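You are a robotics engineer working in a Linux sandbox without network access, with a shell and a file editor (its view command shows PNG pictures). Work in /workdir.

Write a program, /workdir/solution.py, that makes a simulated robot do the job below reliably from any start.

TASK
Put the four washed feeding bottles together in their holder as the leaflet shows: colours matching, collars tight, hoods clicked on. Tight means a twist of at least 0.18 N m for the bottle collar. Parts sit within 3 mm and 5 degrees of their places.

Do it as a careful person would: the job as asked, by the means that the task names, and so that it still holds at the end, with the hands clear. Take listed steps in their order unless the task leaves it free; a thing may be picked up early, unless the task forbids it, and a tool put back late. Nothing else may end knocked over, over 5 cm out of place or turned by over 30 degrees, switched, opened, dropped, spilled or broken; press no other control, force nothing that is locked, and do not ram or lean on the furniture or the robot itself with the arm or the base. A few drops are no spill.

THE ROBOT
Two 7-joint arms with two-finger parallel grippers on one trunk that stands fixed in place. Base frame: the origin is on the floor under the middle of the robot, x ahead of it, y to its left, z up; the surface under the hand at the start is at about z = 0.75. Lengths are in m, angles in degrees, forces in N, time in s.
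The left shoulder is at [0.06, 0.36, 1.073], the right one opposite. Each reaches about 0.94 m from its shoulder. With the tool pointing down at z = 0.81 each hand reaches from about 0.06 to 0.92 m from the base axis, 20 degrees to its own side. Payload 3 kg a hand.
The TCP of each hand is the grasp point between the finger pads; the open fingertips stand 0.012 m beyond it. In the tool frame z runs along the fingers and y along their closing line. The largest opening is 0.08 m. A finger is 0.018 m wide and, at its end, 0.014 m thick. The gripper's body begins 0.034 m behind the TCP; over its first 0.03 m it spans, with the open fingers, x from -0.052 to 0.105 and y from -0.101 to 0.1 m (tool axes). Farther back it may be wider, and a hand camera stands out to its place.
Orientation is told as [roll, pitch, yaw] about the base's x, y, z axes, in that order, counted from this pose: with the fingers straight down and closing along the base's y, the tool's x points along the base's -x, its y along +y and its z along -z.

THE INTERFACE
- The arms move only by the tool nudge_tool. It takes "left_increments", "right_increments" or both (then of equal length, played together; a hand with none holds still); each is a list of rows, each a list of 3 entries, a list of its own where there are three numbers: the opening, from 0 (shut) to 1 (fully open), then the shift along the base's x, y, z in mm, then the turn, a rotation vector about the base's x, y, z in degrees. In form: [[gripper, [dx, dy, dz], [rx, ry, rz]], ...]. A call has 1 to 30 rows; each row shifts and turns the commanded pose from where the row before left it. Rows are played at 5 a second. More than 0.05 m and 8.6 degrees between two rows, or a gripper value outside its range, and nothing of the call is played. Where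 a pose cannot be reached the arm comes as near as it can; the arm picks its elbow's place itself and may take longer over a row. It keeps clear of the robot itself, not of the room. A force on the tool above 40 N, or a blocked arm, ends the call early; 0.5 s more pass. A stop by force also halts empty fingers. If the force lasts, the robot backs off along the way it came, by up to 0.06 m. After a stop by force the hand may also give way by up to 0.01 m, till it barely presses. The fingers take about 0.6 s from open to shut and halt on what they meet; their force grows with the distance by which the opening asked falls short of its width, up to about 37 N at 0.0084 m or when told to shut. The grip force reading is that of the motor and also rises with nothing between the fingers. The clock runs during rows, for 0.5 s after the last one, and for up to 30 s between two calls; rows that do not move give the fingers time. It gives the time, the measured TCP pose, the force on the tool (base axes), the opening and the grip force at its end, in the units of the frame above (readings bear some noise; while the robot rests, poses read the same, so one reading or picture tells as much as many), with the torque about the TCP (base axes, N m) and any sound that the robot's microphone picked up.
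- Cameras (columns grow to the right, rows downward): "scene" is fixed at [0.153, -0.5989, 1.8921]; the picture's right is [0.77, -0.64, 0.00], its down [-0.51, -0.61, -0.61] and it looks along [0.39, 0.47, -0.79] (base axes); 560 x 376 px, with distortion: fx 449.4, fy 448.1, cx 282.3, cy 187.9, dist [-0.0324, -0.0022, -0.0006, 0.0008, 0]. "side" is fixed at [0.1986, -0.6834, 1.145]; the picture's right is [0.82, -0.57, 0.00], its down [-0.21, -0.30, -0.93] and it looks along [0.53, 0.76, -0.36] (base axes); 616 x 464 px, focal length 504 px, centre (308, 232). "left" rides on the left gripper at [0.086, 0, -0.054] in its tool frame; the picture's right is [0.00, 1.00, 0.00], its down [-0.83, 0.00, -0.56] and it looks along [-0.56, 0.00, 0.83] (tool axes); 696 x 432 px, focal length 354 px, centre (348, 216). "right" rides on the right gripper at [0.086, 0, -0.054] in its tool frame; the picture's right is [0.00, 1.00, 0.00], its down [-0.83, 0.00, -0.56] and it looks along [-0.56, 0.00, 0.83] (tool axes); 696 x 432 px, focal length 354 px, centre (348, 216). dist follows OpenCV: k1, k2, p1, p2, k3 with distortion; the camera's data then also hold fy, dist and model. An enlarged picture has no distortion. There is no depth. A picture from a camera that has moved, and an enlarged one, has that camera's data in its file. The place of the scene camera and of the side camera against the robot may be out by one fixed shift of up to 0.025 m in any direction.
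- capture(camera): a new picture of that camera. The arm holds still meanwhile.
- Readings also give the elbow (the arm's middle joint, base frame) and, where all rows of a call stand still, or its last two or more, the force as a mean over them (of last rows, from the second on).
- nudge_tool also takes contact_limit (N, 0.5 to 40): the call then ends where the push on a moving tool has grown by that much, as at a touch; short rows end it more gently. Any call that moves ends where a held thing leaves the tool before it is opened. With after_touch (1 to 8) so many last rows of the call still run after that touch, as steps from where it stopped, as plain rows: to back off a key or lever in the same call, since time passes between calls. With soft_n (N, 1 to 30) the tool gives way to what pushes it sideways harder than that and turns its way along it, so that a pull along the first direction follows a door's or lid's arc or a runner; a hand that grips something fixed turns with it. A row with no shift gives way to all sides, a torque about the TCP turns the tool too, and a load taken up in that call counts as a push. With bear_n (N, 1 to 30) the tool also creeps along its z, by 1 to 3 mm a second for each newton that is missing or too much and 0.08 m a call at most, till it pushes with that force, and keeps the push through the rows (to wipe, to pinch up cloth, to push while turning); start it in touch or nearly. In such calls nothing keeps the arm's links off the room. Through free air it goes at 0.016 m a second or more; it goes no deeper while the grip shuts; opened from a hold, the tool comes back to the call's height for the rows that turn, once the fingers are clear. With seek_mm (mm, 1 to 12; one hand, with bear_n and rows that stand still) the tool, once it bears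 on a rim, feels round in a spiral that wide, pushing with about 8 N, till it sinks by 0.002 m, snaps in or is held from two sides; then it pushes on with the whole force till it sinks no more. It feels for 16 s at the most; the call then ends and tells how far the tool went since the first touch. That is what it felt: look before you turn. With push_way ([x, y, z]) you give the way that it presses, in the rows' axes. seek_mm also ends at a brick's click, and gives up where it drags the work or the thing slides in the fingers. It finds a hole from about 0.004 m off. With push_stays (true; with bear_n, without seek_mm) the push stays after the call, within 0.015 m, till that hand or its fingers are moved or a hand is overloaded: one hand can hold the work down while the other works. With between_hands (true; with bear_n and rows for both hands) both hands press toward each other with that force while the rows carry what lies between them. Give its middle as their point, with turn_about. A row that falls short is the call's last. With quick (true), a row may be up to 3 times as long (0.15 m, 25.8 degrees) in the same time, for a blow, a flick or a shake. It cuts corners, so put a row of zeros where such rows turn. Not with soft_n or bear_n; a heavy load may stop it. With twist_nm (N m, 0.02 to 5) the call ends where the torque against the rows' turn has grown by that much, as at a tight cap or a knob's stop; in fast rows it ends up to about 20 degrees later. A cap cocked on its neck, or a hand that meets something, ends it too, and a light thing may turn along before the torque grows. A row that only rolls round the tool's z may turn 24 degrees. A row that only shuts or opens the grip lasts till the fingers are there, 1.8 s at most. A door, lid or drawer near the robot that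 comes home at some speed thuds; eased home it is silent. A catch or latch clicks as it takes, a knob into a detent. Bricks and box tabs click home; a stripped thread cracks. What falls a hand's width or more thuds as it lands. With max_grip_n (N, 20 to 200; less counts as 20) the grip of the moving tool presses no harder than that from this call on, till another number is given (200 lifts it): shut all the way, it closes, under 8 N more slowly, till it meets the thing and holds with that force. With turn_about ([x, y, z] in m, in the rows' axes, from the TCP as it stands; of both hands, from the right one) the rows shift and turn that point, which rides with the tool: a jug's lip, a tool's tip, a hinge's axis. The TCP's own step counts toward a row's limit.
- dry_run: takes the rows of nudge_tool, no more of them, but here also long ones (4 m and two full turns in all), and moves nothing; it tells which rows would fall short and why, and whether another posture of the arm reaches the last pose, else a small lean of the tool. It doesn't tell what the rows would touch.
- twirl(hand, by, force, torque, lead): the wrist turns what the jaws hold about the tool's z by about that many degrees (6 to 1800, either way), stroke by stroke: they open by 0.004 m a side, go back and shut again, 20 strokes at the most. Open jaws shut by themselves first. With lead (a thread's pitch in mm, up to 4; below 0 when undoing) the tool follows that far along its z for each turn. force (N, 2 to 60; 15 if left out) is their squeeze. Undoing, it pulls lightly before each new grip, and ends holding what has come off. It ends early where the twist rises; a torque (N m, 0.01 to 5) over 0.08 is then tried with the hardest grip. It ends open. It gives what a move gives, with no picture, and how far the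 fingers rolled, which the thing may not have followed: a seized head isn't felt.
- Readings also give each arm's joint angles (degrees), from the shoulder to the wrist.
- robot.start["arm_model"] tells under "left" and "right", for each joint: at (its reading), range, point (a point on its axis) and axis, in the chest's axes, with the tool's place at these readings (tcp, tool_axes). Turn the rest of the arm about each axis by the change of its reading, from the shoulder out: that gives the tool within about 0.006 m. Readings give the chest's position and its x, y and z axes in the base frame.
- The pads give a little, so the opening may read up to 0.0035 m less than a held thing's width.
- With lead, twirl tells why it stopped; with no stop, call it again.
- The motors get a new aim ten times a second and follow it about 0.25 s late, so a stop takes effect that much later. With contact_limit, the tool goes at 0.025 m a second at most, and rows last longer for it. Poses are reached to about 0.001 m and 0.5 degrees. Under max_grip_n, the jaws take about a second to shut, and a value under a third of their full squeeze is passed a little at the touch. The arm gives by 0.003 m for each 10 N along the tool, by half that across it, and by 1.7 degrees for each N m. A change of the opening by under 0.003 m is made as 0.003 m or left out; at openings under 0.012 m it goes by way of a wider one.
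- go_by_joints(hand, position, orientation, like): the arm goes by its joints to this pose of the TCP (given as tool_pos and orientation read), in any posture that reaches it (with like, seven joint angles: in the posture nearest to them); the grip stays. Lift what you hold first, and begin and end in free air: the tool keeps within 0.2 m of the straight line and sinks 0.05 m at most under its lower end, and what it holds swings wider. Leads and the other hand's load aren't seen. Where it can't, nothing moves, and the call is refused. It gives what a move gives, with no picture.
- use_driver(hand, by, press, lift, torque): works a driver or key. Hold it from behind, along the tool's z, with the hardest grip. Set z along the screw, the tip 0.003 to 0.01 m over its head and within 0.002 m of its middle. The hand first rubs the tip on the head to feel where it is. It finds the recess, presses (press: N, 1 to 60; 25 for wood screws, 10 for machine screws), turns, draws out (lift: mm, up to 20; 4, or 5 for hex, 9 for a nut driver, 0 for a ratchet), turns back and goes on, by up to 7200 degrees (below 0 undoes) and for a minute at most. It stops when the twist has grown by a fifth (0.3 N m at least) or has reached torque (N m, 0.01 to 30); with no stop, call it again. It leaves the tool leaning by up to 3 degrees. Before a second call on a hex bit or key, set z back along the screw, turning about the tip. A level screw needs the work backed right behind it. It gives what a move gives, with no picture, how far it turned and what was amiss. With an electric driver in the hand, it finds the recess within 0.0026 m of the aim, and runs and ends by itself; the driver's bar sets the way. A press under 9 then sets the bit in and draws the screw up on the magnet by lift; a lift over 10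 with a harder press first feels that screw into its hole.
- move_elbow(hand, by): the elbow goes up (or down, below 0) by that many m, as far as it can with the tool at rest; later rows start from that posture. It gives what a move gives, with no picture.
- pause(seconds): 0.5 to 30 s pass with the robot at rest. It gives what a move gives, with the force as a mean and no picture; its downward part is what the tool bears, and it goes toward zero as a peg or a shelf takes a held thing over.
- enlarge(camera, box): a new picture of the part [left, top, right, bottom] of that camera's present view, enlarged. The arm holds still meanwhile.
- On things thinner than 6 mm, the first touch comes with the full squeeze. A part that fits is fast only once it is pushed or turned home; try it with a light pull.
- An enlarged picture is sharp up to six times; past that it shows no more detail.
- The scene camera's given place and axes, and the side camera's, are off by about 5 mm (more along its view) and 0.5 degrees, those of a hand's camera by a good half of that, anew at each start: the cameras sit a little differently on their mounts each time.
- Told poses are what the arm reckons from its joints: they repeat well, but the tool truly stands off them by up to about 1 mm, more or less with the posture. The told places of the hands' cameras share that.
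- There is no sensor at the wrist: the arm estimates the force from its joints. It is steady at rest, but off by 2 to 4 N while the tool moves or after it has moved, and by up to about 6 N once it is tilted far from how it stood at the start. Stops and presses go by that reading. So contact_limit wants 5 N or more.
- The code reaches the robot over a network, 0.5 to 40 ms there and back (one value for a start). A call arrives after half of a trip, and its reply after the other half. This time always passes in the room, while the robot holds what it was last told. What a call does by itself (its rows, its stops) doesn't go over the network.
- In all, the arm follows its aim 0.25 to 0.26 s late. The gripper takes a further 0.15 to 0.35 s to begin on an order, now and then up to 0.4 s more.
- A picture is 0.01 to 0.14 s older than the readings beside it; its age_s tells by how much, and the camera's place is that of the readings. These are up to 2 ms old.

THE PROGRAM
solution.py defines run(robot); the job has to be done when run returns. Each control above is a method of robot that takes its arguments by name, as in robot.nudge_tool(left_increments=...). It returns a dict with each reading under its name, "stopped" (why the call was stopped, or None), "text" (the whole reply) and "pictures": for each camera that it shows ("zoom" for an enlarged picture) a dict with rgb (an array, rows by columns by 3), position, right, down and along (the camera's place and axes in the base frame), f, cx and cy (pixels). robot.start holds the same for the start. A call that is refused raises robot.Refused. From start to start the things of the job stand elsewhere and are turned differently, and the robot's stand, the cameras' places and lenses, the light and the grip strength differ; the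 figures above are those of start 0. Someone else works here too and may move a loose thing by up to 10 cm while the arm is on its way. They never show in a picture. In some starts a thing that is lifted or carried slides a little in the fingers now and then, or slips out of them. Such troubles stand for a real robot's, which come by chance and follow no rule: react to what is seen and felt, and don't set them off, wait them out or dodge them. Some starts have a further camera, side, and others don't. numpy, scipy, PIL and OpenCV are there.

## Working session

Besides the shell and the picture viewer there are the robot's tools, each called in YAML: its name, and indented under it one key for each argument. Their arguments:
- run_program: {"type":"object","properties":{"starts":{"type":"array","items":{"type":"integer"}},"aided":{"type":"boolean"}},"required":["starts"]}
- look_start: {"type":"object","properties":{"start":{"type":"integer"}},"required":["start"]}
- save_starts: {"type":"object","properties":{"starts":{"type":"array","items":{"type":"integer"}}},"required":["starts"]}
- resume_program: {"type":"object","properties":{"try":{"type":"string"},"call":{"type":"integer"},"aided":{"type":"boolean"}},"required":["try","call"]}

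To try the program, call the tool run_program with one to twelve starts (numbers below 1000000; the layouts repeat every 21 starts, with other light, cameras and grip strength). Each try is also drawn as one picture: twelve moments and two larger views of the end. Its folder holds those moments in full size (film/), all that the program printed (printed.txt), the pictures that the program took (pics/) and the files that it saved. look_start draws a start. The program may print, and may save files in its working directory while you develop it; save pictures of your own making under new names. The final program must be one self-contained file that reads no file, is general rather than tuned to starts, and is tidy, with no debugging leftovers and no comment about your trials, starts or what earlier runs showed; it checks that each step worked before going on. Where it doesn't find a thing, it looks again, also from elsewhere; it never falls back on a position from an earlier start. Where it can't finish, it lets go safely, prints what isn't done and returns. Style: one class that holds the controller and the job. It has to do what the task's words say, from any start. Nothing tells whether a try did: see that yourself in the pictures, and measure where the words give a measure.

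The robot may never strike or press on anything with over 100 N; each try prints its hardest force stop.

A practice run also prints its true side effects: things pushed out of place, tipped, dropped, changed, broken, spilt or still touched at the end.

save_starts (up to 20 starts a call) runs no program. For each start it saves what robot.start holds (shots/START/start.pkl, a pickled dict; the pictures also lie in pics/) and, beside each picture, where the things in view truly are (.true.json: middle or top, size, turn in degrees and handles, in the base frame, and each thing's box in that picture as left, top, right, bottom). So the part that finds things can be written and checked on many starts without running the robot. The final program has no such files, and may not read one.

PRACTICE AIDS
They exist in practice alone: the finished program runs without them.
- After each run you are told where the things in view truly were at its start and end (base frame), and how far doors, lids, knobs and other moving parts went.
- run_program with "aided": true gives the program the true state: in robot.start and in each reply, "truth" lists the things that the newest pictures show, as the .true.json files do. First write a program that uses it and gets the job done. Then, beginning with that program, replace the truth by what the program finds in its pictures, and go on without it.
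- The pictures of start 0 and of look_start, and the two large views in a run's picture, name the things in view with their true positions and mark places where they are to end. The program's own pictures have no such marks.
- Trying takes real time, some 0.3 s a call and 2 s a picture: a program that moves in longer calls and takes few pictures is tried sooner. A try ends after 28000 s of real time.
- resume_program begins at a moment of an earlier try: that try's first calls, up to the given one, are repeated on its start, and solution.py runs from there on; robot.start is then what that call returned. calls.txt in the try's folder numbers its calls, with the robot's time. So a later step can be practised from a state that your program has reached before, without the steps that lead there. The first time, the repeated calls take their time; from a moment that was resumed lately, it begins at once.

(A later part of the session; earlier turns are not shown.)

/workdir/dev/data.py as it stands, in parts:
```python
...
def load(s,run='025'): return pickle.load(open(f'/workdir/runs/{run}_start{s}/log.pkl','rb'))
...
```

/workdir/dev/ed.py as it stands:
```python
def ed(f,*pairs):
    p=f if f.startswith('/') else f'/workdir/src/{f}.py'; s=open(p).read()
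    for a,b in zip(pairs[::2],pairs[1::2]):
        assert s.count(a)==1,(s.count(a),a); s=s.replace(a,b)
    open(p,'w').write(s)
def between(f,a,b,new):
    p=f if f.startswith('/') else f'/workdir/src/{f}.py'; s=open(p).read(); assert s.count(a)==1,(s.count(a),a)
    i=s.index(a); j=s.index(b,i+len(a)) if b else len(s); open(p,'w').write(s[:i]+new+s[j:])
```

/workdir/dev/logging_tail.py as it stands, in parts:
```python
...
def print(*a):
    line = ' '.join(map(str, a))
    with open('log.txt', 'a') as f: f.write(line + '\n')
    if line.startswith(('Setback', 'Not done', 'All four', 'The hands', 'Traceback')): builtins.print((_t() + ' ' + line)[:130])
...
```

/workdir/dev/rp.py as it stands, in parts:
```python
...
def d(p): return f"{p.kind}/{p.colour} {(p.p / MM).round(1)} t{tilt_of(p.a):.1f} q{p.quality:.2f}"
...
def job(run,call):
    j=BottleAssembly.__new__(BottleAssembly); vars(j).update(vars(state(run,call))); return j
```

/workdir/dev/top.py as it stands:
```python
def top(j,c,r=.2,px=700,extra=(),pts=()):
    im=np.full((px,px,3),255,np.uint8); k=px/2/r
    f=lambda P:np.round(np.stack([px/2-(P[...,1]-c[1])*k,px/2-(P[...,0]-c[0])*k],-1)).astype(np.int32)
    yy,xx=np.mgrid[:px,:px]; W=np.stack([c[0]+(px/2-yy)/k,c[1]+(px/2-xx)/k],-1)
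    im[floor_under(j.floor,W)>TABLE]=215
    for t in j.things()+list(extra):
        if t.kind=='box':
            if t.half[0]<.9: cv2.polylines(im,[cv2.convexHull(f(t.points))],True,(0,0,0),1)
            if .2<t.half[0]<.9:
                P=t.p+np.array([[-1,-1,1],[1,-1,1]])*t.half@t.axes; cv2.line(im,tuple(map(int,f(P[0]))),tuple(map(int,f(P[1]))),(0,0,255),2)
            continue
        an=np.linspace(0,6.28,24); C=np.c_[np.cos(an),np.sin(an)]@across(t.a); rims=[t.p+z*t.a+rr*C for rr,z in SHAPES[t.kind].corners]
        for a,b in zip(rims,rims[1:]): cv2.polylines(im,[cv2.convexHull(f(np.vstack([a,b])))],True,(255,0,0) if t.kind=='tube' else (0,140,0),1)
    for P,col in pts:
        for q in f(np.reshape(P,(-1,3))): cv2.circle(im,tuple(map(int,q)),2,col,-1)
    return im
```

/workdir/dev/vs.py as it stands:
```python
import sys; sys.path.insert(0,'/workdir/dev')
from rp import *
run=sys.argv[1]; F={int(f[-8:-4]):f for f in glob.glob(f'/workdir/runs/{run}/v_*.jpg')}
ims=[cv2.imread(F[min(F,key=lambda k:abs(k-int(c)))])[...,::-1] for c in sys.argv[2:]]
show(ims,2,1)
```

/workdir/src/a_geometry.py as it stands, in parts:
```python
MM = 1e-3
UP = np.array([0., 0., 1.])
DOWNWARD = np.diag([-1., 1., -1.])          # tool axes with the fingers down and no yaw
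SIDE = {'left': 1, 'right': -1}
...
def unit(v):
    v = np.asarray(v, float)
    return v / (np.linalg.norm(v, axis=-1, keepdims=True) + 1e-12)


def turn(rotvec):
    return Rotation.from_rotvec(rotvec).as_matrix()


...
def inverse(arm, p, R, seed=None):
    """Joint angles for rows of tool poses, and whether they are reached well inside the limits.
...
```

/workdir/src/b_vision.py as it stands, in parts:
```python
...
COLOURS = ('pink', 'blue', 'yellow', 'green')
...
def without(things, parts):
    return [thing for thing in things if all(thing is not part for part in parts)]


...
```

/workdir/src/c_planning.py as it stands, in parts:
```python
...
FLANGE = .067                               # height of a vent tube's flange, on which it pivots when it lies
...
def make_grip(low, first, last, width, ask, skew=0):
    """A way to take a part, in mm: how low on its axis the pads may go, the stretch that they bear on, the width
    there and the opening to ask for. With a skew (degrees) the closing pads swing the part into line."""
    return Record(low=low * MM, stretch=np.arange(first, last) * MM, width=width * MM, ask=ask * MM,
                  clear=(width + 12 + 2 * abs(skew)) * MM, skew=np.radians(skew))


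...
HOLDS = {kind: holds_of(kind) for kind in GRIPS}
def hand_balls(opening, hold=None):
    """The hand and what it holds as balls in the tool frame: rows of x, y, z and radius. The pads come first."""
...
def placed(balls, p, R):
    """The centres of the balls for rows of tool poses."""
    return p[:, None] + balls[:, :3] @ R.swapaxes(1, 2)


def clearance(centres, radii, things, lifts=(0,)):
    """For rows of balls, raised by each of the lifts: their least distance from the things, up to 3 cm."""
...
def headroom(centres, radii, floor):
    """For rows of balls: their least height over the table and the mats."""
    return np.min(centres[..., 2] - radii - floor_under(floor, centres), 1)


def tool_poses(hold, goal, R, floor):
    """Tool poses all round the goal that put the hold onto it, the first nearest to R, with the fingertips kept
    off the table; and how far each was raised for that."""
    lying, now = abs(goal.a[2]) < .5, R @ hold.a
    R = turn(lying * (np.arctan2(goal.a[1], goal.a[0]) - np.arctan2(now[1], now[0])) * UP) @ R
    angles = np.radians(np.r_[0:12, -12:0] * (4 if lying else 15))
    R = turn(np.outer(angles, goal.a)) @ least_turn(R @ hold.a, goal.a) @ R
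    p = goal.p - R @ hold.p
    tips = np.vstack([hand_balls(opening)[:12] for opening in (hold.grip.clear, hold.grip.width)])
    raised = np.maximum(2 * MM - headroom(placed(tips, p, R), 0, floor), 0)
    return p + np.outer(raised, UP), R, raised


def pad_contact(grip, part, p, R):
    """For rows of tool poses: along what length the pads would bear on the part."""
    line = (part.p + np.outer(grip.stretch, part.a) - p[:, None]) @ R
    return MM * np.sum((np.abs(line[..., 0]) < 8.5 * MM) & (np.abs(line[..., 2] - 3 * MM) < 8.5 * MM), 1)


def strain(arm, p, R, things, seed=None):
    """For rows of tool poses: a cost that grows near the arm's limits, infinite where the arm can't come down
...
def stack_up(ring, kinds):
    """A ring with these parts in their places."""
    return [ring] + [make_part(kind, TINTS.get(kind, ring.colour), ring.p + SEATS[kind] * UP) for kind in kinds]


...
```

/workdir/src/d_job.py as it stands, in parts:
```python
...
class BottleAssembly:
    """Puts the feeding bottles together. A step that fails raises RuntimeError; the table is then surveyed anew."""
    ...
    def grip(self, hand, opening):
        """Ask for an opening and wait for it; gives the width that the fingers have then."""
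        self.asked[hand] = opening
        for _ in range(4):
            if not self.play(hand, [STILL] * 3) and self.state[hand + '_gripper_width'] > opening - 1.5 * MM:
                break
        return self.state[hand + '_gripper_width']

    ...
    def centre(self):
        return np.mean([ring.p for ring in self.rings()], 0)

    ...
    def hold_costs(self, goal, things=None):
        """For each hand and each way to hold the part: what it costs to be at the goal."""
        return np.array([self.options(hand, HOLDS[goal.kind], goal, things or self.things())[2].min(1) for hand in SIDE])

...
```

View /tmp/a.png

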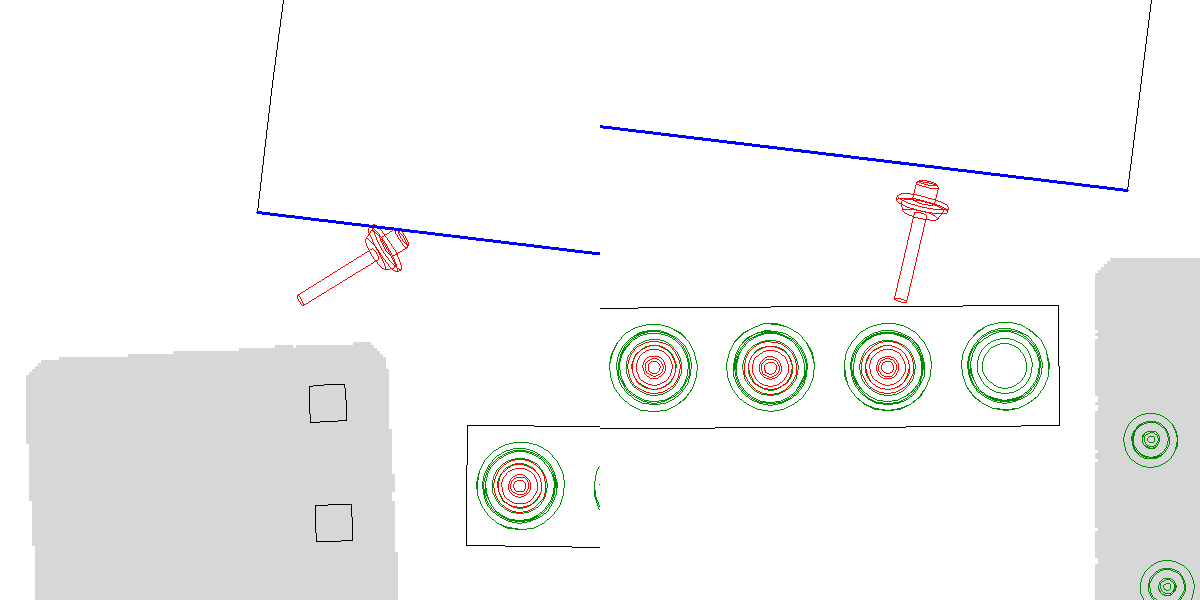

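```bash
cd /workdir && cat > dev/_t.py <<'EOF'
from rp import *
for run,call in ('037_start324',470),('037_start328',560):
    j=job(run,call); t=[p for p in j.loose if p.kind=='tube'][0]
    print(d(t), j.arms['left'].bend)
    things=without(j.things(),[t])
    for hand in SIDE:
        arm=j.arms[hand]; arm.bend=14; out=[]
        for hold in HOLDS['tube']:
            p,R,raised=tool_poses(hold,t,DOWNWARD,j.floor)
            pc=pad_contact(hold.grip,t,p,R); balls=hand_balls(hold.grip.clear); C=placed(balls,p,R)
            lifts=(0, .01, .022, .036, .052, .07)
            gaps=np.array([clearance(C,balls[:,3],[x],lifts) for x in things]); g=gaps.min(0); who=gaps.argmin(0)
            own=clearance(C,balls[:,3],[t],lifts)+.006; hr=4*headroom(C,balls[:,3],j.floor)
            q,re=inverse(arm,np.vstack([p,p+.12*UP]),np.vstack([R,R])); st=strain(arm,p,R,things)
            for i in range(len(p)):
                if re[i] and (raised[i]==0 or pc[i]>2e-3): out.append((min(g[i],own[i],hr[i]),hold.grip.low,round(np.degrees(hold.grip.skew)),np.degrees(np.arctan2(hold.a[0],-hold.a[2])).round(),i,round(raised[i]*1e3,1),pc[i],things[who[i]].kind,things[who[i]].p.round(2),round(own[i]*1e3,1),round(hr[i]*1e3,1),re[i+len(p)],st[i].round(1),Rotation.from_matrix(R[i]@DOWNWARD).as_euler('xyz',degrees=True).round()))
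        out.sort(key=lambda x:-x[0]); print(hand,len(out))
        for o in out[:8]: print('  ',round(o[0]*1e3,1),*o[1:])
EOF
./py dev/_t.py; ls runs/037_start324/v_04[4-7]*; ./py dev/vs.py 037_start324 $(ls runs/037_start324/v_04[4-7]* | sed 's/.*v_0*//;s/.jpg//' | head -6)
```

```text
tube/white [883.2 223.4 754.5] t78.8 q0.50 27
left 85
   0.4 0.028 0 -90.0 6 12.4 0.017 box [0.81 0.21 0.79] 7.0 8.0 True inf [ 24. -11. -58.]
   0.4 0.028 0 -90.0 5 11.2 0.017 box [0.81 0.21 0.79] 8.0 8.0 True 3.4 [ 20. -11. -58.]
   -4.1 0.07100000000000001 0 -105.0 7 7.3 0.003 box [1.05 0.03 0.85] 4.0 8.0 True 6.5 [ 30. -24. -66.]
   -9.0 0.028 0 -105.0 2 7.7 0.018000000000000002 box [0.81 0.21 0.79] 10.0 8.0 True 2.5 [  9. -26. -61.]
   -9.3 0.028 0 -105.0 5 11.8 0.01 box [0.81 0.21 0.79] 8.0 8.0 True inf [ 22. -25. -64.]
   -10.1 0.028 0 -105.0 6 12.9 0.007 box [0.81 0.21 0.79] 7.0 8.0 True inf [ 26. -25. -65.]
   -10.8 0.07100000000000001 0 -105.0 8 8.4 0.003 box [1.05 0.03 0.85] 4.0 -10.8 True inf [ 35. -24. -67.]
   -11.1 0.028 0 -105.0 7 14.0 0.005 box [0.81 0.21 0.79] 5.0 -4.1 True inf [ 30. -24. -66.]
right 0
tube/white [717.8 -71.1 754.1] t78.4 q0.56 27
left 230
   1.2 0.07100000000000001 0 105.0 0 0.0 0.007 bottle [ 0.67 -0.14  0.76] 9.0 24.1 True inf [ -0.  27. 167.]
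   0.7 0.07100000000000001 0 105.0 23 0.0 0.007 box [ 0.94 -0.03  0.85] 9.0 16.8 True inf [  4.  27. 168.]
   0.0 0.028 0 90.0 18 12.6 0.017 bottle [ 0.67 -0.06  0.76] 7.0 8.0 True inf [ 24.  12. 167.]
   -0.4 0.07100000000000001 0 105.0 22 0.0 0.007 box [ 0.94 -0.03  0.85] 9.0 9.7 True inf [  9.  26. 169.]
   -0.9 0.07100000000000001 0 105.0 21 1.3 0.006 box [ 0.94 -0.03  0.85] 10.0 8.0 True inf [ 13.  26. 170.]
   -1.0 0.07100000000000001 0 105.0 2 0.0 0.007 bottle [ 0.67 -0.14  0.76] 9.0 9.7 True inf [ -9.  26. 165.]
   -1.6 0.07100000000000001 0 105.0 1 0.0 0.007 bottle [ 0.67 -0.14  0.76] 9.0 16.8 True inf [ -4.  27. 166.]
   -1.7 0.07100000000000001 0 105.0 20 2.9 0.005 box [ 0.94 -0.03  0.85] 8.0 8.0 True inf [ 17.  26. 172.]
right 367
   1.2 0.07100000000000001 0 105.0 0 0.0 0.007 bottle [ 0.67 -0.14  0.76] 9.0 24.1 True 0.8 [ -0.  27. 167.]
   0.7 0.07100000000000001 0 105.0 23 0.0 0.007 box [ 0.94 -0.03  0.85] 9.0 16.8 True 0.8 [  4.  27. 168.]
   0.0 0.028 0 90.0 18 12.6 0.017 bottle [ 0.67 -0.06  0.76] 7.0 8.0 True 2.1 [ 24.  12. 167.]
   -0.4 0.07100000000000001 0 105.0 22 0.0 0.007 box [ 0.94 -0.03  0.85] 9.0 9.7 True 1.0 [  9.  26. 169.]
   -0.6 0.07100000000000001 0 105.0 3 1.3 0.006 bottle [ 0.67 -0.14  0.76] 10.0 8.0 True inf [-13.  26. 164.]
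   -0.9 0.07100000000000001 0 105.0 21 1.3 0.006 box [ 0.94 -0.03  0.85] 10.0 8.0 True 1.2 [ 13.  26. 170.]
   -1.0 0.07100000000000001 0 105.0 2 0.0 0.007 bottle [ 0.67 -0.14  0.76] 9.0 9.7 True inf [ -9.  26. 165.]
   -1.0 0.07100000000000001 0 105.0 4 2.9 0.005 bottle [ 0.67 -0.14  0.76] 8.0 8.0 True inf [-17.  26. 162.]
runs/037_start324/v_0440.jpg
runs/037_start324/v_0443.jpg
runs/037_start324/v_0446.jpg
runs/037_start324/v_0449.jpg
runs/037_start324/v_0452.jpg
runs/037_start324/v_0458.jpg
runs/037_start324/v_0461.jpg
runs/037_start324/v_0464.jpg
runs/037_start324/v_0467.jpg
runs/037_start324/v_0470.jpg
runs/037_start324/v_0476.jpg
runs/037_start324/v_0479.jpg
```

View /tmp/a.png

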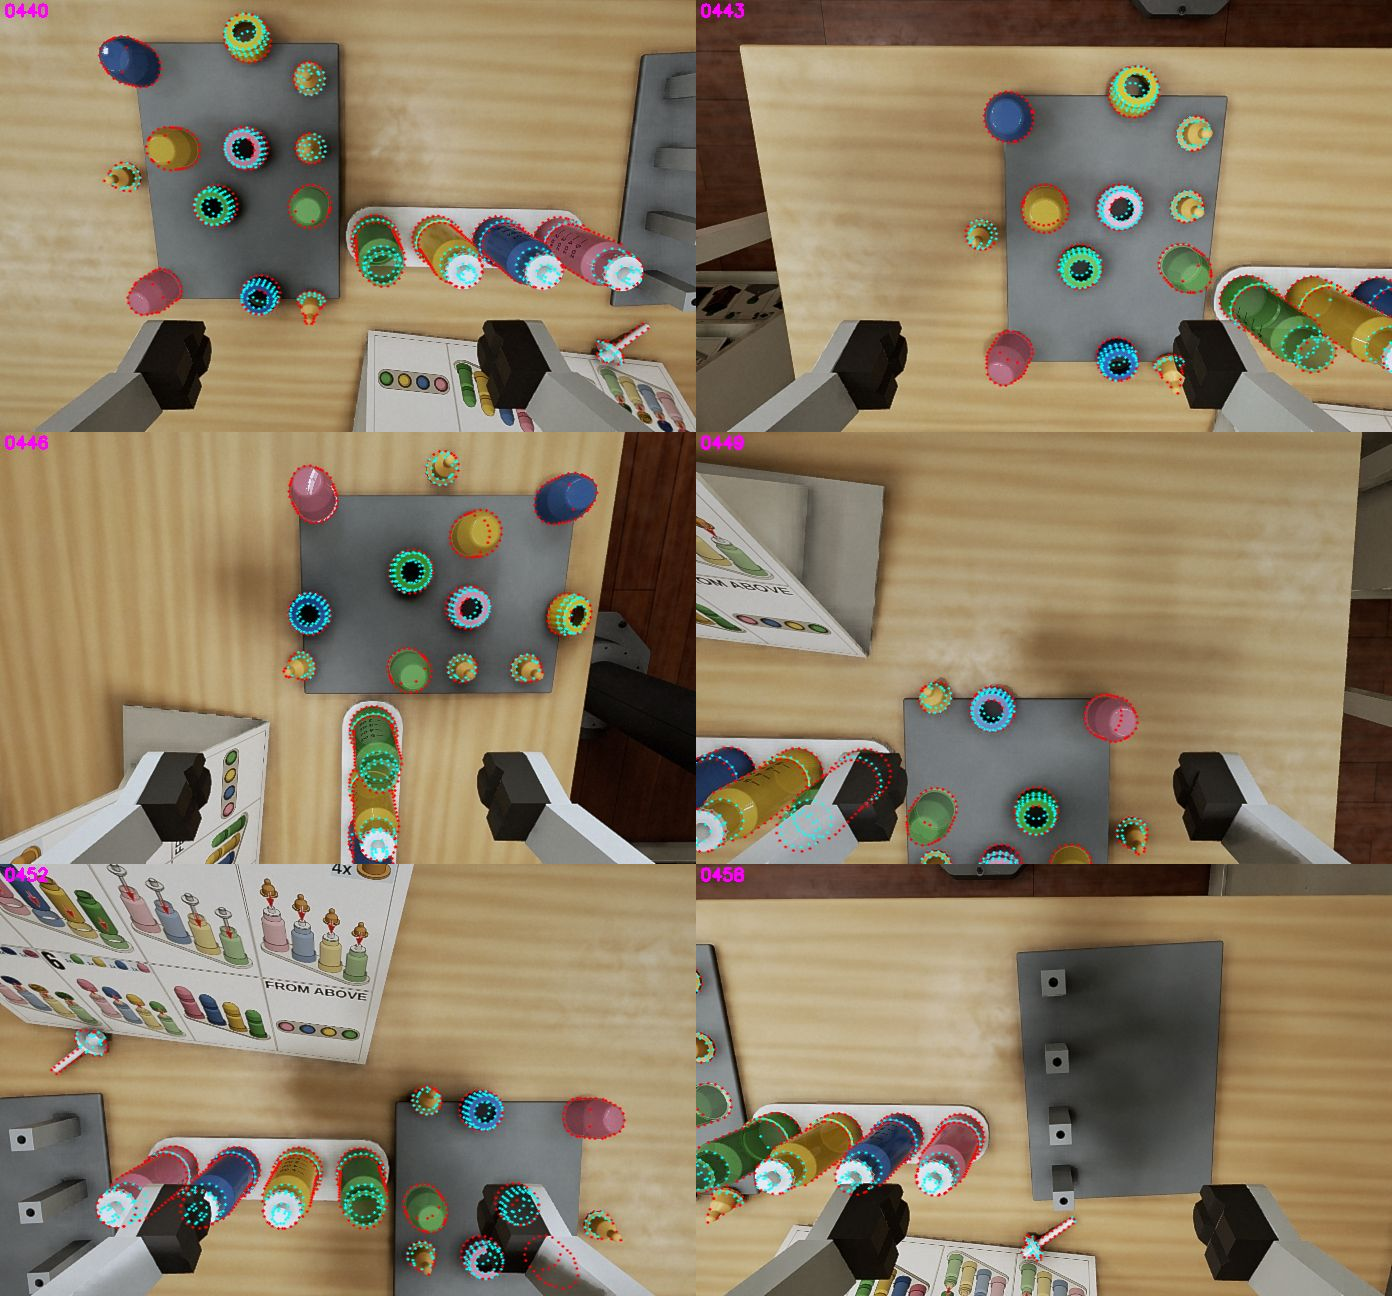

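```bash
cd /workdir && ./py - <<'EOF'
exec(open('/workdir/dev/ed.py').read())
ed('src/c_planning.py','''    off the table; and how far each was raised for that."""''','''    off the table; and how far each was drawn back for that, in the plane between the pads."""''',
'''    raised = np.maximum(2 * MM - headroom(placed(tips, p, R), 0, floor), 0)
    return p + np.outer(raised, UP), R, raised
''','''    back = unit(UP - R[:, 2, 1:2] * R[..., 1])
    raised = np.maximum(2 * MM - headroom(placed(tips, p, R), 0, floor), 0) / back[:, 2]
    return p + raised[:, None] * back, R, raised
''',
'''    """For rows of tool poses: along what length the pads would bear on the part."""
    line = (part.p + np.outer(grip.stretch, part.a) - p[:, None]) @ R
    return MM * np.sum((np.abs(line[..., 0]) < 8.5 * MM) & (np.abs(line[..., 2] - 3 * MM) < 8.5 * MM), 1)
''','''    """For rows of tool poses: along what length the pads would bear on the part. Their very ends would push a
    lying part out."""
    line = (part.p + np.outer(grip.stretch, part.a) - p[:, None]) @ R
    end = (9.5 if abs(part.a[2]) < .5 else 11.5) * MM
    return MM * np.sum((np.abs(line[..., 0]) < 8.5 * MM) & (-5.5 * MM < line[..., 2]) & (line[..., 2] < end), 1)
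''')
EOF
cat > dev/_t.py <<'EOF'
from rp import *
import time
for run,call in ('037_start324',470),('037_start328',560):
    j=job(run,call); t=[p for p in j.loose if p.kind=='tube'][0]
    print(d(t))
    things=without(j.things(),[t]); t0=time.time()
    for hand in SIDE:
        arm=j.arms[hand]; arm.bend=27; out=[]
        for low,skew in product((-4,0,7,14,21,28,35,41),(0,12,-12,24,-24,36,-36)):
          grip=make_grip(low,0,60,8,0,skew); grip.clear=(20+2*abs(np.sin(grip.skew))*(67-low))*MM
          if grip.clear>.08: continue
          for slant in np.radians(np.r_[-120:-44:7.5,45:121:7.5]):
            a=np.array([np.sin(slant),0,-np.cos(slant)]); p=-a*(grip.low+MM*(12*abs(a[2])+9*abs(a[0]))); sw=turn(grip.skew*UP)@a
            hold=Record(kind='tube',grip=grip,a=sw,p=p+FLANGE*(a-sw))
            p,R,raised=tool_poses(hold,t,DOWNWARD,j.floor)
            pc=pad_contact(hold.grip,t,p,R); ok=(raised==0)|(pc>4.5e-3)
            if not ok.any(): continue
            p,R,raised=p[ok],R[ok],raised[ok]
            balls=hand_balls(hold.grip.clear); C=placed(balls,p,R)
            lifts=(0, .01, .022, .036, .052, .07)
            g=np.minimum(np.minimum(clearance(C,balls[:,3],things,lifts),clearance(C,balls[:,3],[t],lifts)+.006),4*headroom(C,balls[:,3],j.floor))
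            k=g>0
            if k.any():
                st=strain(arm,p[k],R[k],things)
                for gg,s,RR,r in zip(g[k],st,R[k],raised[k]):
                    if s<np.inf: out.append((round(gg*1e3,1),low,skew,np.degrees(slant).round(),round(r*1e3,1),s.round(1),Rotation.from_matrix(RR@DOWNWARD).as_euler('xyz',degrees=True).round()))
        out.sort(key=lambda x:-x[0]); print(hand,len(out),time.time()-t0)
        for o in out[:14]: print('  ',*o)
EOF
./py dev/_t.py
```

```text
tube/white [883.2 223.4 754.5] t78.8 q0.50
left 21 11.926916599273682
   7.3 35 0 -90.0 11.0 4.7 [ 24. -11. -58.]
   6.8 35 12 -98.0 10.0 8.6 [ 12. -21. -48.]
   5.3 28 24 -112.0 11.9 2.7 [-15. -30. -30.]
   5.0 41 -12 -90.0 11.8 1.7 [ 30.  -5. -69.]
   4.1 28 24 -105.0 8.8 3.7 [ -7. -25. -33.]
   4.0 28 0 -82.0 13.5 5.6 [ 31.  -5. -54.]
   4.0 41 12 -105.0 5.7 9.1 [  7. -28. -48.]
   4.0 41 -12 -90.0 12.8 4.1 [ 33.  -5. -68.]
   3.8 41 12 -98.0 8.3 2.6 [ 12. -21. -48.]
   3.4 21 24 -105.0 11.9 2.1 [-11. -24. -32.]
   3.1 28 24 -98.0 5.4 8.8 [ -0. -20. -34.]
   2.9 35 -12 -82.0 14.0 1.7 [ 36.   2. -64.]
   2.1 35 12 -105.0 4.9 4.9 [  3. -27. -47.]
   2.0 41 0 -90.0 9.9 2.3 [ 24. -11. -58.]
right 0 23.678727626800537
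tube/white [717.8 -71.1 754.1] t78.4 q0.56
left 2 9.860490322113037
   0.6 41 24 90.0 5.2 2.3 [   8.    9. -169.]
   0.0 41 36 90.0 8.2 3.8 [  16.    2. -158.]
right 44 19.518770694732666
   3.9 21 24 82.0 6.5 2.8 [  -2.    5. -168.]
   3.8 41 24 90.0 3.7 1.1 [  -3.   14. -169.]
   3.5 41 -12 -60.0 10.9 0.6 [ 25.  20. -10.]
   3.3 41 12 90.0 6.7 1.0 [ -9.  14. 179.]
   3.0 28 24 82.0 11.6 1.6 [  -9.    9. -168.]
   3.0 35 0 98.0 12.6 2.2 [ 29.  18. 171.]
   2.7 41 -24 -60.0 10.0 0.6 [ 20.  25. -22.]
   2.7 41 -24 -60.0 11.6 0.6 [ 25.  26. -20.]
   2.6 41 -24 -60.0 13.0 0.6 [ 29.  26. -17.]
   2.2 35 0 90.0 9.9 1.1 [ 20.  12. 167.]
   2.2 35 36 82.0 9.5 0.9 [  -7.   10. -156.]
   2.2 41 24 90.0 2.3 1.4 [   1.   12. -168.]
   2.0 41 0 90.0 7.4 2.8 [-16.  12. 167.]
   2.0 41 -12 -60.0 12.2 0.6 [29. 20. -8.]Traceback (most recent call last):
  File "<stdin>", line 2, in <module>
  File "<string>", line 2, in ed
FileNotFoundError: [Errno 2] No such file or directory: '/workdir/src/src/c_planning.py.py'
```

```bash
cd /workdir && cat dev/ed.py && ./py - <<'EOF'
exec(open('/workdir/dev/ed.py').read())
ed('c_planning','''    off the table; and how far each was raised for that."""''','''    off the table; and how far each was drawn back for that, in the plane between the pads."""''',
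'''    raised = np.maximum(2 * MM - headroom(placed(tips, p, R), 0, floor), 0)
    return p + np.outer(raised, UP), R, raised
''','''    back = unit(UP - R[:, 2, 1:2] * R[..., 1])
    raised = np.maximum(2 * MM - headroom(placed(tips, p, R), 0, floor), 0) / np.maximum(back[:, 2], .1)
    return p + raised[:, None] * back, R, raised
''',
'''    """For rows of tool poses: along what length the pads would bear on the part."""
    line = (part.p + np.outer(grip.stretch, part.a) - p[:, None]) @ R
    return MM * np.sum((np.abs(line[..., 0]) < 8.5 * MM) & (np.abs(line[..., 2] - 3 * MM) < 8.5 * MM), 1)
''','''    """For rows of tool poses: along what length the pads would bear on the part. Their very ends would push a
    lying part out."""
    line = (part.p + np.outer(grip.stretch, part.a) - p[:, None]) @ R
    end = (9.5 if abs(part.a[2]) < .5 else 11.5) * MM
    return MM * np.sum((np.abs(line[..., 0]) < 8.5 * MM) & (-5.5 * MM < line[..., 2]) & (line[..., 2] < end), 1)
''')
EOF
./py dev/_t.py
```

```text
def ed(f,*pairs):
    p=f if f.startswith('/') else f'/workdir/src/{f}.py'; s=open(p).read()
    for a,b in zip(pairs[::2],pairs[1::2]):
        assert s.count(a)==1,(s.count(a),a); s=s.replace(a,b)
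    open(p,'w').write(s)
def between(f,a,b,new):
    p=f if f.startswith('/') else f'/workdir/src/{f}.py'; s=open(p).read(); assert s.count(a)==1,(s.count(a),a)
    i=s.index(a); j=s.index(b,i+len(a)) if b else len(s); open(p,'w').write(s[:i]+new+s[j:])
tube/white [883.2 223.4 754.5] t78.8 q0.50
left 8 8.763703107833862
   6.8 35 12 -98.0 7.9 2.9 [  8. -21. -47.]
   4.3 28 24 -105.0 8.8 3.1 [ -7. -25. -33.]
   4.0 41 12 -98.0 8.5 3.0 [ 12. -21. -48.]
   3.1 28 24 -98.0 5.4 8.7 [ -0. -20. -34.]
   2.2 35 12 -105.0 4.9 5.2 [  3. -27. -47.]
   2.0 41 0 -98.0 8.1 2.4 [ 17. -18. -60.]
   1.0 35 0 -98.0 9.3 4.6 [ 17. -18. -60.]
   0.0 28 12 -98.0 9.7 7.9 [  8. -21. -47.]
right 0 17.162626028060913
tube/white [717.8 -71.1 754.1] t78.4 q0.56
left 1 7.623311996459961
   0.8 41 24 90.0 5.2 2.9 [   8.    9. -169.]
right 21 15.256711721420288
   3.8 21 24 82.0 6.5 2.8 [  -2.    5. -168.]
   3.2 41 12 90.0 6.8 1.3 [ -9.  14. 179.]
   2.8 41 24 90.0 3.7 0.9 [  -3.   14. -169.]
   2.2 35 36 82.0 9.6 0.9 [  -7.   10. -156.]
   2.2 41 24 90.0 2.3 1.4 [   1.   12. -168.]
   2.0 35 0 90.0 9.0 1.8 [ 16.  12. 167.]
   2.0 41 0 90.0 7.7 5.0 [-16.  12. 167.]
   2.0 41 0 98.0 9.6 4.3 [ 21.  19. 170.]
   2.0 41 -12 -60.0 10.1 0.6 [ 21.  20. -12.]
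   1.9 41 12 90.0 4.6 1.4 [ -5.  13. 179.]
   1.6 41 24 90.0 3.8 1.8 [   5.   11. -169.]
   1.2 41 24 90.0 6.5 2.0 [  -6.   15. -169.]
   1.0 21 36 82.0 6.8 1.5 [   6.    1. -158.]
   1.0 41 -24 -60.0 8.6 0.6 [ 16.  24. -25.]
```

```bash
cd /workdir && ls /tmp/scene*.pkl | wc -l; cat dev/sim.py | head -80; cat > dev/_t.py <<'EOF'
from rp import *
for n in range(105,126):
    S=pickle.load(open(f'/tmp/scene{n}.pkl','rb'))
    print(n%21,[type(x).__name__ for x in S]); break
EOF
./py dev/_t.py
```

```text
12
"""offline plan simulator: kinematic robot, perfect vision"""
from rp import *
import time,traceback,rp
RUNS={0:'031_start210',1:'032_start232',2:'031_start212',3:'032_start234',4:'032_start235',5:'032_start236',6:'032_start237',7:'032_start238',8:'032_start239',9:'032_start240',15:'032_start246'}
RUNS.update({L:f'031_start{210+L}' for L in (10,11,12,13,14,16,17,18,19,20)})
class Refused(Exception): pass
def follow(arm,q,p,R):
    q=q[None].copy(); low,high=(arm.limits+np.radians([2,-2])).T; low[3]=np.radians(29)
    for _ in range(25):
        t,now,places,axes=forward(arm,q); miss=np.c_[p-t,.2*rotvec(R@now.swapaxes(1,2))]
        if np.linalg.norm(miss)<2e-4: break
        J=np.concatenate([np.cross(axes,t[:,None]-places),.2*axes],2)*np.array([1,1,.8,1,1,1,1])[:,None]
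        step=np.array([1,1,.8,1,1,1,1])*(J@np.linalg.solve(J.swapaxes(1,2)@J+1e-4*np.eye(6),miss[...,None]))[...,0]
        q=np.clip(q+step/np.maximum(1,np.abs(step).max()/.2),low,high)
    return q[0],np.linalg.norm(miss)
class Fake:
    Refused=Refused
    def __init__(s,start):
        s.start=start; s.arms={h:make_arm(start,h) for h in SIDE}; s.clock=0; s.n=0; s.w={h:.08 for h in SIDE}; s.width={h:0 for h in SIDE}
        s.T={h:(PARK*[1,SIDE[h],1],tool_axes(0)) for h in SIDE}; s.q={h:inverse(s.arms[h],s.T[h][0][None],s.T[h][1][None])[0][0] for h in SIDE}; s.notes={}
        s.start=dict(start,**s.reply())
    def reply(s):
        r=dict(stopped=None,clock=s.clock,text='',heard='snap')
        for h in SIDE: r.update({h+'_tool_pos':s.T[h][0].tolist(),h+'_orientation':Rotation.from_matrix(s.T[h][1]@DOWNWARD).as_euler('xyz',degrees=True).tolist(),h+'_joint angles':np.degrees(s.q[h]).tolist(),h+'_gripper_width':s.w[h],h+'_grasp_force':30})
        return r
    def note(s,key,v):
        key=(s.job.doing,)+key
        if v<s.notes.get(key,0): s.notes[key]=v
    def watch(s,h):
        j=s.job; p,R=s.T[h]; B=hand_balls(s.w[h],j.held[h]); n=len(hand_balls(0)); C=placed(B,p[None],R[None])[0]; F,r=forearm_balls(s.arms[h],s.q[h][None]); F=F[0]
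        for t in j.things():
            g=gap_to(t,C)-B[:,3]; name=t.kind if t.kind!='box' else 'box%.0f'%(t.half[0]*1e3)
            own=t.kind!='box' and np.linalg.norm((middle(t)-p)[:2])<.06 or t.kind=='box' and t.half[2]<.006
            if not own:
                s.note((h,'hand',name),g[:n].min())
                if len(g)>n and j.doing[1]=='far': s.note((h,'held',name),g[n:].min())
            s.note((h,'forearm',name),(gap_to(t,F)-r).min())
        if F[:,0].max()>j.centre()[0]-.22: s.note((h,'forearm','table'),(F[:,2]-r).min()-TABLE)
        o=OTHER[h]; B2=hand_balls(s.w[o]); C2=placed(B2,s.T[o][0][None],s.T[o][1][None])[0]; F2,_=forearm_balls(s.arms[o],s.q[o][None])
        A=np.r_[np.c_[C,B[:,3]],np.c_[F,r]]; A2=np.r_[np.c_[C2,B2[:,3]],np.c_[F2[0],r]]
        s.note((h,'other arm',f'z{p[2]:.1f}',f'z{s.T[o][0][2]:.1f}'),(np.linalg.norm(A[:,None,:3]-A2[:,:3],axis=2)-A[:,3:]-A2[:,3]).min()-.005)
    def nudge_tool(s,dry=False,**k):
        h=[h for h in SIDE if h+'_increments' in k][0]; rows=k[h+'_increments']; (p,R),q=s.T[h],s.q[h]; worst=0
        assert len(rows)<=30,len(rows)
        for g,d,r in rows:
            if not dry: assert np.linalg.norm(d)<=50 and (np.linalg.norm(r)<=8.6),(d,r)
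            p,R=p+np.array(d)*MM,turn(np.radians(r))@R
            moving=np.any(d) or np.any(r)
            if moving: q,miss=follow(s.arms[h],q,p,R); worst=max(worst,miss)
            if not dry:
                s.T[h],s.q[h]=(p,R),q; s.w[h]=max(g*.08,s.width[h] if g*.08<s.width[h] else 0)
                if moving: s.watch(h); s.note((h,'short')+((str(p.round(2)),str(np.degrees(q).round())) if miss>.01 and not any('short' in k and v<0 for k,v in s.notes.items() if k[0]==s.job.doing) else ()),.004-miss)
        if dry: return dict(text='every row is in reach' if worst<.003 else 'short')
        if worst>.003:
            t,now,_,_=forward(s.arms[h],q[None]); s.T[h]=t[0],now[0]
        s.clock+=len(rows)/5+.5; s.n+=1; return s.reply()
    def dry_run(s,**k): return s.nudge_tool(dry=True,**k)
    def go_by_joints(s,hand,position,orientation,like):
        p,R=np.array(position),Rotation.from_euler('xyz',orientation,degrees=True).as_matrix()@DOWNWARD
        q,miss=follow(s.arms[hand],np.radians(like),p,R); q0=s.q[hand]
        if miss>.003: raise Refused(f'go_by_joints {position}')
        for f in np.linspace(0,1,12):
            s.q[hand]=q0+f*(q-q0); t,now,_,_=forward(s.arms[hand],s.q[hand][None]); s.T[hand]=t[0],now[0]; s.watch(hand)
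        s.T[hand]=p,R; s.clock+=4; s.n+=1; s.job.say('J'); return s.reply()
def _refine(part,*a,**k): part.quality=.8
G=BottleAssembly.run.__globals__; G['refine']=_refine
class Sim(BottleAssembly):
    def __init__(s,L):
        robot=Fake(pickle.load(open(f'/workdir/shots/{L}/start.pkl','rb'))); super().__init__(robot); robot.job=s
        S=pickle.load(open(f'/workdir/dev/sv/sv_{RUNS[L]}.pkl','rb'))
        for k in 'stacks','loose','fixtures','blocks','floor': setattr(s,k,S[k])
        s.doing=('start','far'); s.out=[]; s.tours=1
    def say(s,t): s.out.append(t)
    def survey(s): s.tours+=1
    def look(s,h): s.robot.clock+=.7; return Record(tool=s.pose(h),opening=s.robot.w[h])
    def follow_holder(s,*a,**k): return True
    def follow_stack(s,c,*a,**k): k=s.stacks[c]; return k[len(k)>1].p
    def check_held(s,hand,view):
        (p,R),hold=view.tool,s.held[hand]; return make_part(hold.kind,hold.colour,p+R@hold.p,R@hold.a)
    def check_seated(s,*a): pass
0 ['dict', 'list', 'list', 'SimpleNamespace', 'ndarray']
```

```bash
cd /workdir && sed -n 80,140p dev/sim.py; cat > dev/scn.py <<'EOF'
from rp import *
RUNS={0:'031_start210',1:'032_start232',2:'031_start212',3:'032_start234',4:'032_start235',5:'032_start236',6:'032_start237',7:'032_start238',8:'032_start239',9:'032_start240',15:'032_start246'}
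RUNS.update({L:f'031_start{210+L}' for L in (10,11,12,13,14,16,17,18,19,20)})
def scene(L,bottles=True):
    j=BottleAssembly(Record(start=pickle.load(open(f'/workdir/shots/{L}/start.pkl','rb'))))
    S=pickle.load(open(f'/workdir/dev/sv/sv_{RUNS[L]}.pkl','rb'))
    for k in 'stacks','loose','fixtures','blocks','floor': setattr(j,k,S[k])
    if bottles:
        j.loose=[p for p in j.loose if p.kind!='bottle']
        for c in COLOURS: j.stacks[c]=stack_up(j.stacks[c][0],['bottle']); j.mounted[c]=['bottle']
    return j
EOF
cat > dev/_t.py <<'EOF'
from scn import *
exec(open('/workdir/dev/top.py').read())
ims=[]
for L in range(21):
    j=scene(L); im=top(j,j.centre()+[0,.14,0],.3,280); cv2.putText(im,str(L),(4,20),0,.7,(255,0,255),2); ims.append(im)
    for t in j.loose:
        if t.kind=='tube' and t.a[2]<.9:
            c=j.hold_costs(t); k=np.array([h.grip.low>.05 for h in HOLDS['tube']]); s=np.array([abs(np.degrees(np.arctan2(h.a[0],-h.a[2])))<76 for h in HOLDS['tube']])
            print(L,d(t),'knob ins',c[:,k&s].min().round(1),'knob',c[:,k].min().round(1),'any',c.min().round(1))
cv2.imwrite('/tmp/a.png',np.vstack([np.hstack(ims[i:i+7]) for i in (0,7,14)])[...,::-1])
EOF
./py dev/_t.py
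```

```text
    def check_seated(s,*a): pass
    def twist(s,h): return True
    def hover(s,hand,hold,goal,lift,look):
        s.doing=(s.doing[0],'far'); p,R=super().hover(hand,hold,goal,lift,look); s.doing=(s.doing[0],'near')
        c=s.options(hand,[hold],goal,s.things(),R)[2][0][0]; s.say(f'{tilt_of(-R[:,2]):.0f}°c{c:.1f}'); return p,R
    def close_on(s,part,costs):
        row, column = np.unravel_index(costs.argmin(), costs.shape); hand, hold = list(SIDE)[row], HOLDS[part.kind][column]
        s.robot.width[hand]=hold.grip.width; s.doing=(f'{part.kind}/{part.colour}','far')
        s.say(f"| {hand[0].upper()}:{part.colour[:2]}{'' if part.a[2]>.9 else '(%.0f)'%tilt_of(part.a)}{'*' if hold.grip is not GRIPS[part.kind][0] or hold.makeshift else ''}"); return super().close_on(part,costs)
    def set_down(s,hand,rest): s.say(f'RELAY({rest.p[0]:.2f},{rest.p[1]:.2f})'); super().set_down(hand,rest)
    def insert(s,hand,c): s.say('>'+c[:2]); super().insert(hand,c)
    def run_down(s,c): s.doing=('run_down/'+c,'near'); s.robot.width=dict.fromkeys(SIDE,.05); super().run_down(c)
    def tighten(s):
        s.doing=('tighten%d'%len(s.tight),'near'); s.robot.width=dict.fromkeys(SIDE,.05); was=set(s.tight); 
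        st={c:stance(s.arms,s.stacks,c,s.loose+s.fixtures,s.floor) for c in COLOURS}
        super().tighten(); c=(s.tight-was).pop(); s.say(f'| {c[:2]} by {st[c][1]} c{st[c][0]:.1f}')
    def roll_free(s,part):
        G0=G['rolls']; seen=[]
        def spy(*a):
            for x in G0(*a): seen.append(x); yield x
        G['rolls']=spy; s.doing=('roll','near'); s.robot.width=dict.fromkeys(SIDE,0); D=s.descend; at=[]
        def desc(h,p,R): at.append((p,R)); return D(h,p,R)
        M=s.let_go
        def lg(h,o): at.append(s.pose(h)); return M(h,o)
        s.descend,s.let_go=desc,lg
        try: super().roll_free(part)
        finally: G['rolls']=G0; del s.descend,s.let_go
        r=min(seen,key=lambda x:np.linalg.norm(x[0][-1]-at[-1][0])); s.say(f'ROLL {part.a.round(2)}->{r[2].a.round(2)}'); part.a=r[2].a
    def make_room(s):
        c=s.centre(); r=s.rings()[0].p-s.rings()[3].p; super().make_room(); r2=s.rings()[0].p-s.rings()[3].p
        if np.any(r!=r2): s.say(f'ROOM {((s.centre()-c)/MM).round()[:2]} {np.degrees(np.arctan2(r[0],r[1])-np.arctan2(r2[0],r2[1])):.0f}')
    def next_step(s):
        step=s.left_to_do()[0][0]
        if step!=getattr(s,'step',None): s.step=step; s.say('\n  '+step)
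        try: super().next_step()
        except (RuntimeError,Refused) as e: s.say(f'!!! {e}'); s.errors=getattr(s,'errors',0)+1; assert s.errors<3,'gave up'; raise
G['print']=lambda *a: None
if __name__=='__main__':
    for L in map(int,sys.argv[1:]):
        t=time.process_time(); j=Sim(L)
        try: j.run()
        except Exception as e: j.say(traceback.format_exc() if 'gave up' not in str(e) else 'GAVE UP')
        print(f'L{L} left {len(j.left_to_do())} robot {j.robot.clock:.0f}s calls {j.robot.n} cpu {time.process_time()-t:.0f}',' '.join(j.out))
        print('  NOTES',[(k[0][0],k[0][1],*k[1:],round(v/MM)) for k,v in j.robot.notes.items() if v<-.0015 and 'box1000' not in k],flush=True)
0 tube/white [705.1 566.9 762. ] t78.1 q0.68 knob ins 1.5 knob 1.5 any 1.5
0 tube/white [548.4 451.6 762.8] t78.8 q0.70 knob ins inf knob inf any 5.0
0 tube/white [475.9 426.8 762.4] t78.7 q0.67 knob ins 1.6 knob 1.6 any 1.6
0 tube/white [491.6 405.2 762.4] t78.1 q0.65 knob ins 2.6 knob 2.6 any 2.6
1 tube/white [488.3 420.7 761.5] t77.7 q0.74 knob ins 1.5 knob 1.5 any 1.5
1 tube/white [627.1 482.  754.5] t71.1 q0.63 knob ins 1.5 knob 1.5 any 1.5
1 tube/white [572.9 290.2 762.7] t78.7 q0.63 knob ins 4.7 knob 4.7 any 4.7
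2 tube/white [633.5 469.5 762.8] t78.8 q0.75 knob ins 1.4 knob 1.4 any 1.4
2 tube/white [599.1 394.2 761.9] t77.9 q0.73 knob ins 1.7 knob 1.7 any 1.7
2 tube/white [644.7 496.9 762.1] t78.8 q0.70 knob ins 1.5 knob 1.5 any 1.5
3 tube/white [614.6 422.2 763.2] t78.7 q0.68 knob ins 5.5 knob 1.6 any 1.6
3 tube/white [509.1 481.1 761.6] t77.0 q0.64 knob ins 1.5 knob 1.5 any 1.5
3 tube/white [366.4 482.1 749.2] t67.3 q0.59 knob ins 1.7 knob 1.7 any 1.7
4 tube/white [436.4 426.  762.9] t78.1 q0.63 knob ins 1.6 knob 1.6 any 1.6
4 tube/white [587.8 375.5 763.5] t77.9 q0.62 knob ins inf knob 1.8 any 1.7
4 tube/white [438.9 284.2 763.5] t78.2 q0.57 knob ins 5.4 knob 5.4 any 5.4
4 tube/white [617.8 243.2 763.5] t85.9 q0.52 knob ins 1.5 knob 1.5 any 1.5
5 tube/white [436.1 463.4 762.4] t77.8 q0.65 knob ins 65.4 knob 2.0 any 2.0
5 tube/white [540.1 381.  762.5] t78.3 q0.64 knob ins 1.6 knob 1.6 any 1.6
5 tube/white [745.8 300.1 754.1] t71.8 q0.57 knob ins 8.3 knob 7.5 any 2.4
5 tube/white [612.2 354.1 762.6] t78.8 q0.55 knob ins inf knob inf any 5.6
6 tube/white [479.  189.9 762.5] t78.2 q0.64 knob ins 5.4 knob 5.4 any 5.4
6 tube/white [510.  251.6 761.9] t77.5 q0.57 knob ins 2.0 knob 2.0 any 2.0
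6 tube/white [542.6 141.8 756.5] t73.0 q0.51 knob ins inf knob inf any inf
7 tube/white [482.1 453.3 760.8] t77.4 q0.73 knob ins 1.6 knob 1.6 any 1.6
7 tube/white [565.2 294.  761.1] t78.0 q0.71 knob ins 5.4 knob 5.4 any 5.4
8 tube/white [577.9 374.9 761.7] t77.7 q0.64 knob ins 1.6 knob 1.6 any 1.6
8 tube/white [482.8 213.  762.9] t86.4 q0.58 knob ins 8.0 knob 3.2 any 3.2
8 tube/white [589.2 270.8 761.8] t77.8 q0.56 knob ins inf knob inf any 9.3
9 tube/white [724.3 252.  762.7] t77.8 q0.65 knob ins inf knob inf any inf
9 tube/white [560.1 306.6 763.5] t78.5 q0.65 knob ins 1.5 knob 1.5 any 1.5
9 tube/white [885.8 223.4 754.3] t78.5 q0.56 knob ins inf knob inf any inf
10 tube/white [371.5 511.1 754.9] t70.9 q0.65 knob ins 1.7 knob 1.7 any 1.5
10 tube/white [463.4 456.5 763.2] t77.6 q0.64 knob ins 1.5 knob 1.5 any 1.5
10 tube/white [383.9 310.4 755. ] t71.2 q0.64 knob ins 8.0 knob 8.0 any 8.0
10 tube/white [785.4 315.9 755. ] t78.4 q0.54 knob ins inf knob inf any 2.4
11 tube/white [500.6 366.  763.6] t81.3 q0.71 knob ins 6.0 knob 1.8 any 1.8
11 tube/white [627.8 429.8 754.7] t71.4 q0.67 knob ins 1.5 knob 1.5 any 1.5
11 tube/white [461.9 321.6 763.4] t85.5 q0.63 knob ins 56.6 knob 2.5 any 2.5
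11 tube/white [664.1 197.1 762.8] t78.4 q0.59 knob ins 1.7 knob 1.7 any 1.7
12 tube/white [840.6 517.9 755.3] t71.1 q0.71 knob ins 1.5 knob 1.5 any 1.5
12 tube/white [610.  401.7 763.8] t78.3 q0.68 knob ins 1.6 knob 1.6 any 1.6
12 tube/white [641.2 330.5 763.1] t78.1 q0.64 knob ins inf knob 6.7 any 6.7
12 tube/white [652.7 287.9 763.2] t78.3 q0.61 knob ins inf knob inf any inf
13 tube/white [588.2 345.6 763. ] t78.3 q0.72 knob ins 1.8 knob 1.7 any 1.7
13 tube/white [619.3 268.9 762.2] t78.0 q0.69 knob ins inf knob inf any 5.0
13 tube/white [469.7 245.3 762.2] t77.6 q0.66 knob ins 5.4 knob 5.4 any 5.4
14 tube/white [877.1 434.6 753.8] t71.3 q0.70 knob ins 1.5 knob 1.5 any 1.5
14 tube/white [557.8 479.9 756.9] t72.9 q0.74 knob ins 1.5 knob 1.5 any 1.5
14 tube/white [649.5 388.1 762.7] t78.7 q0.68 knob ins 1.4 knob 1.4 any 1.4
14 tube/white [614.4 233.  762.5] t78.2 q0.62 knob ins 2.2 knob 2.2 any 2.2
15 tube/white [721.5 581.5 760. ] t76.8 q0.72 knob ins 1.4 knob 1.4 any 1.4
15 tube/white [689.  441.4 762.1] t77.9 q0.65 knob ins inf knob inf any 4.8
15 tube/white [467.1 289.3 753.6] t71.7 q0.60 knob ins inf knob inf any 4.2
16 tube/white [511.3 422.9 761. ] t77.4 q0.68 knob ins 1.5 knob 1.5 any 1.5
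16 tube/white [627.6 433.  762.2] t78.7 q0.66 knob ins 1.4 knob 1.4 any 1.4
16 tube/white [519.7 254.2 762.4] t78.9 q0.56 knob ins 2.2 knob 2.2 any 2.2
17 tube/white [547.8 374.1 762.6] t85.0 q0.60 knob ins 3.0 knob 2.7 any 2.7
17 tube/white [601.1 314.1 763.1] t78.6 q0.61 knob ins 5.4 knob 5.4 any 5.4
18 tube/white [614.7 418.4 762.2] t77.5 q0.71 knob ins inf knob 2.0 any 2.0
18 tube/white [507.5 316.3 755.1] t72.3 q0.70 knob ins 1.7 knob 1.7 any 1.7
19 tube/white [647.6 378.8 752.1] t71.0 q0.70 knob ins 3.1 knob 3.1 any 3.1
19 tube/white [664.5 189.2 762.8] t79.2 q0.64 knob ins 1.4 knob 1.4 any 1.4
19 tube/white [579.3 298.  761.3] t86.0 q0.65 knob ins 2.3 knob 2.3 any 2.3
20 tube/white [649.7 564.3 755.2] t71.4 q0.62 knob ins 1.5 knob 1.5 any 1.5
20 tube/white [863.  428.9 763.1] t78.9 q0.65 knob ins 1.5 knob 1.5 any 1.5
20 tube/white [629.5 404.6 762.3] t77.3 q0.61 knob ins 2.2 knob 2.2 any 2.2
20 tube/white [589.9 456.7 763.6] t85.6 q0.60 knob ins 4.3 knob 4.3 any 4.3
```

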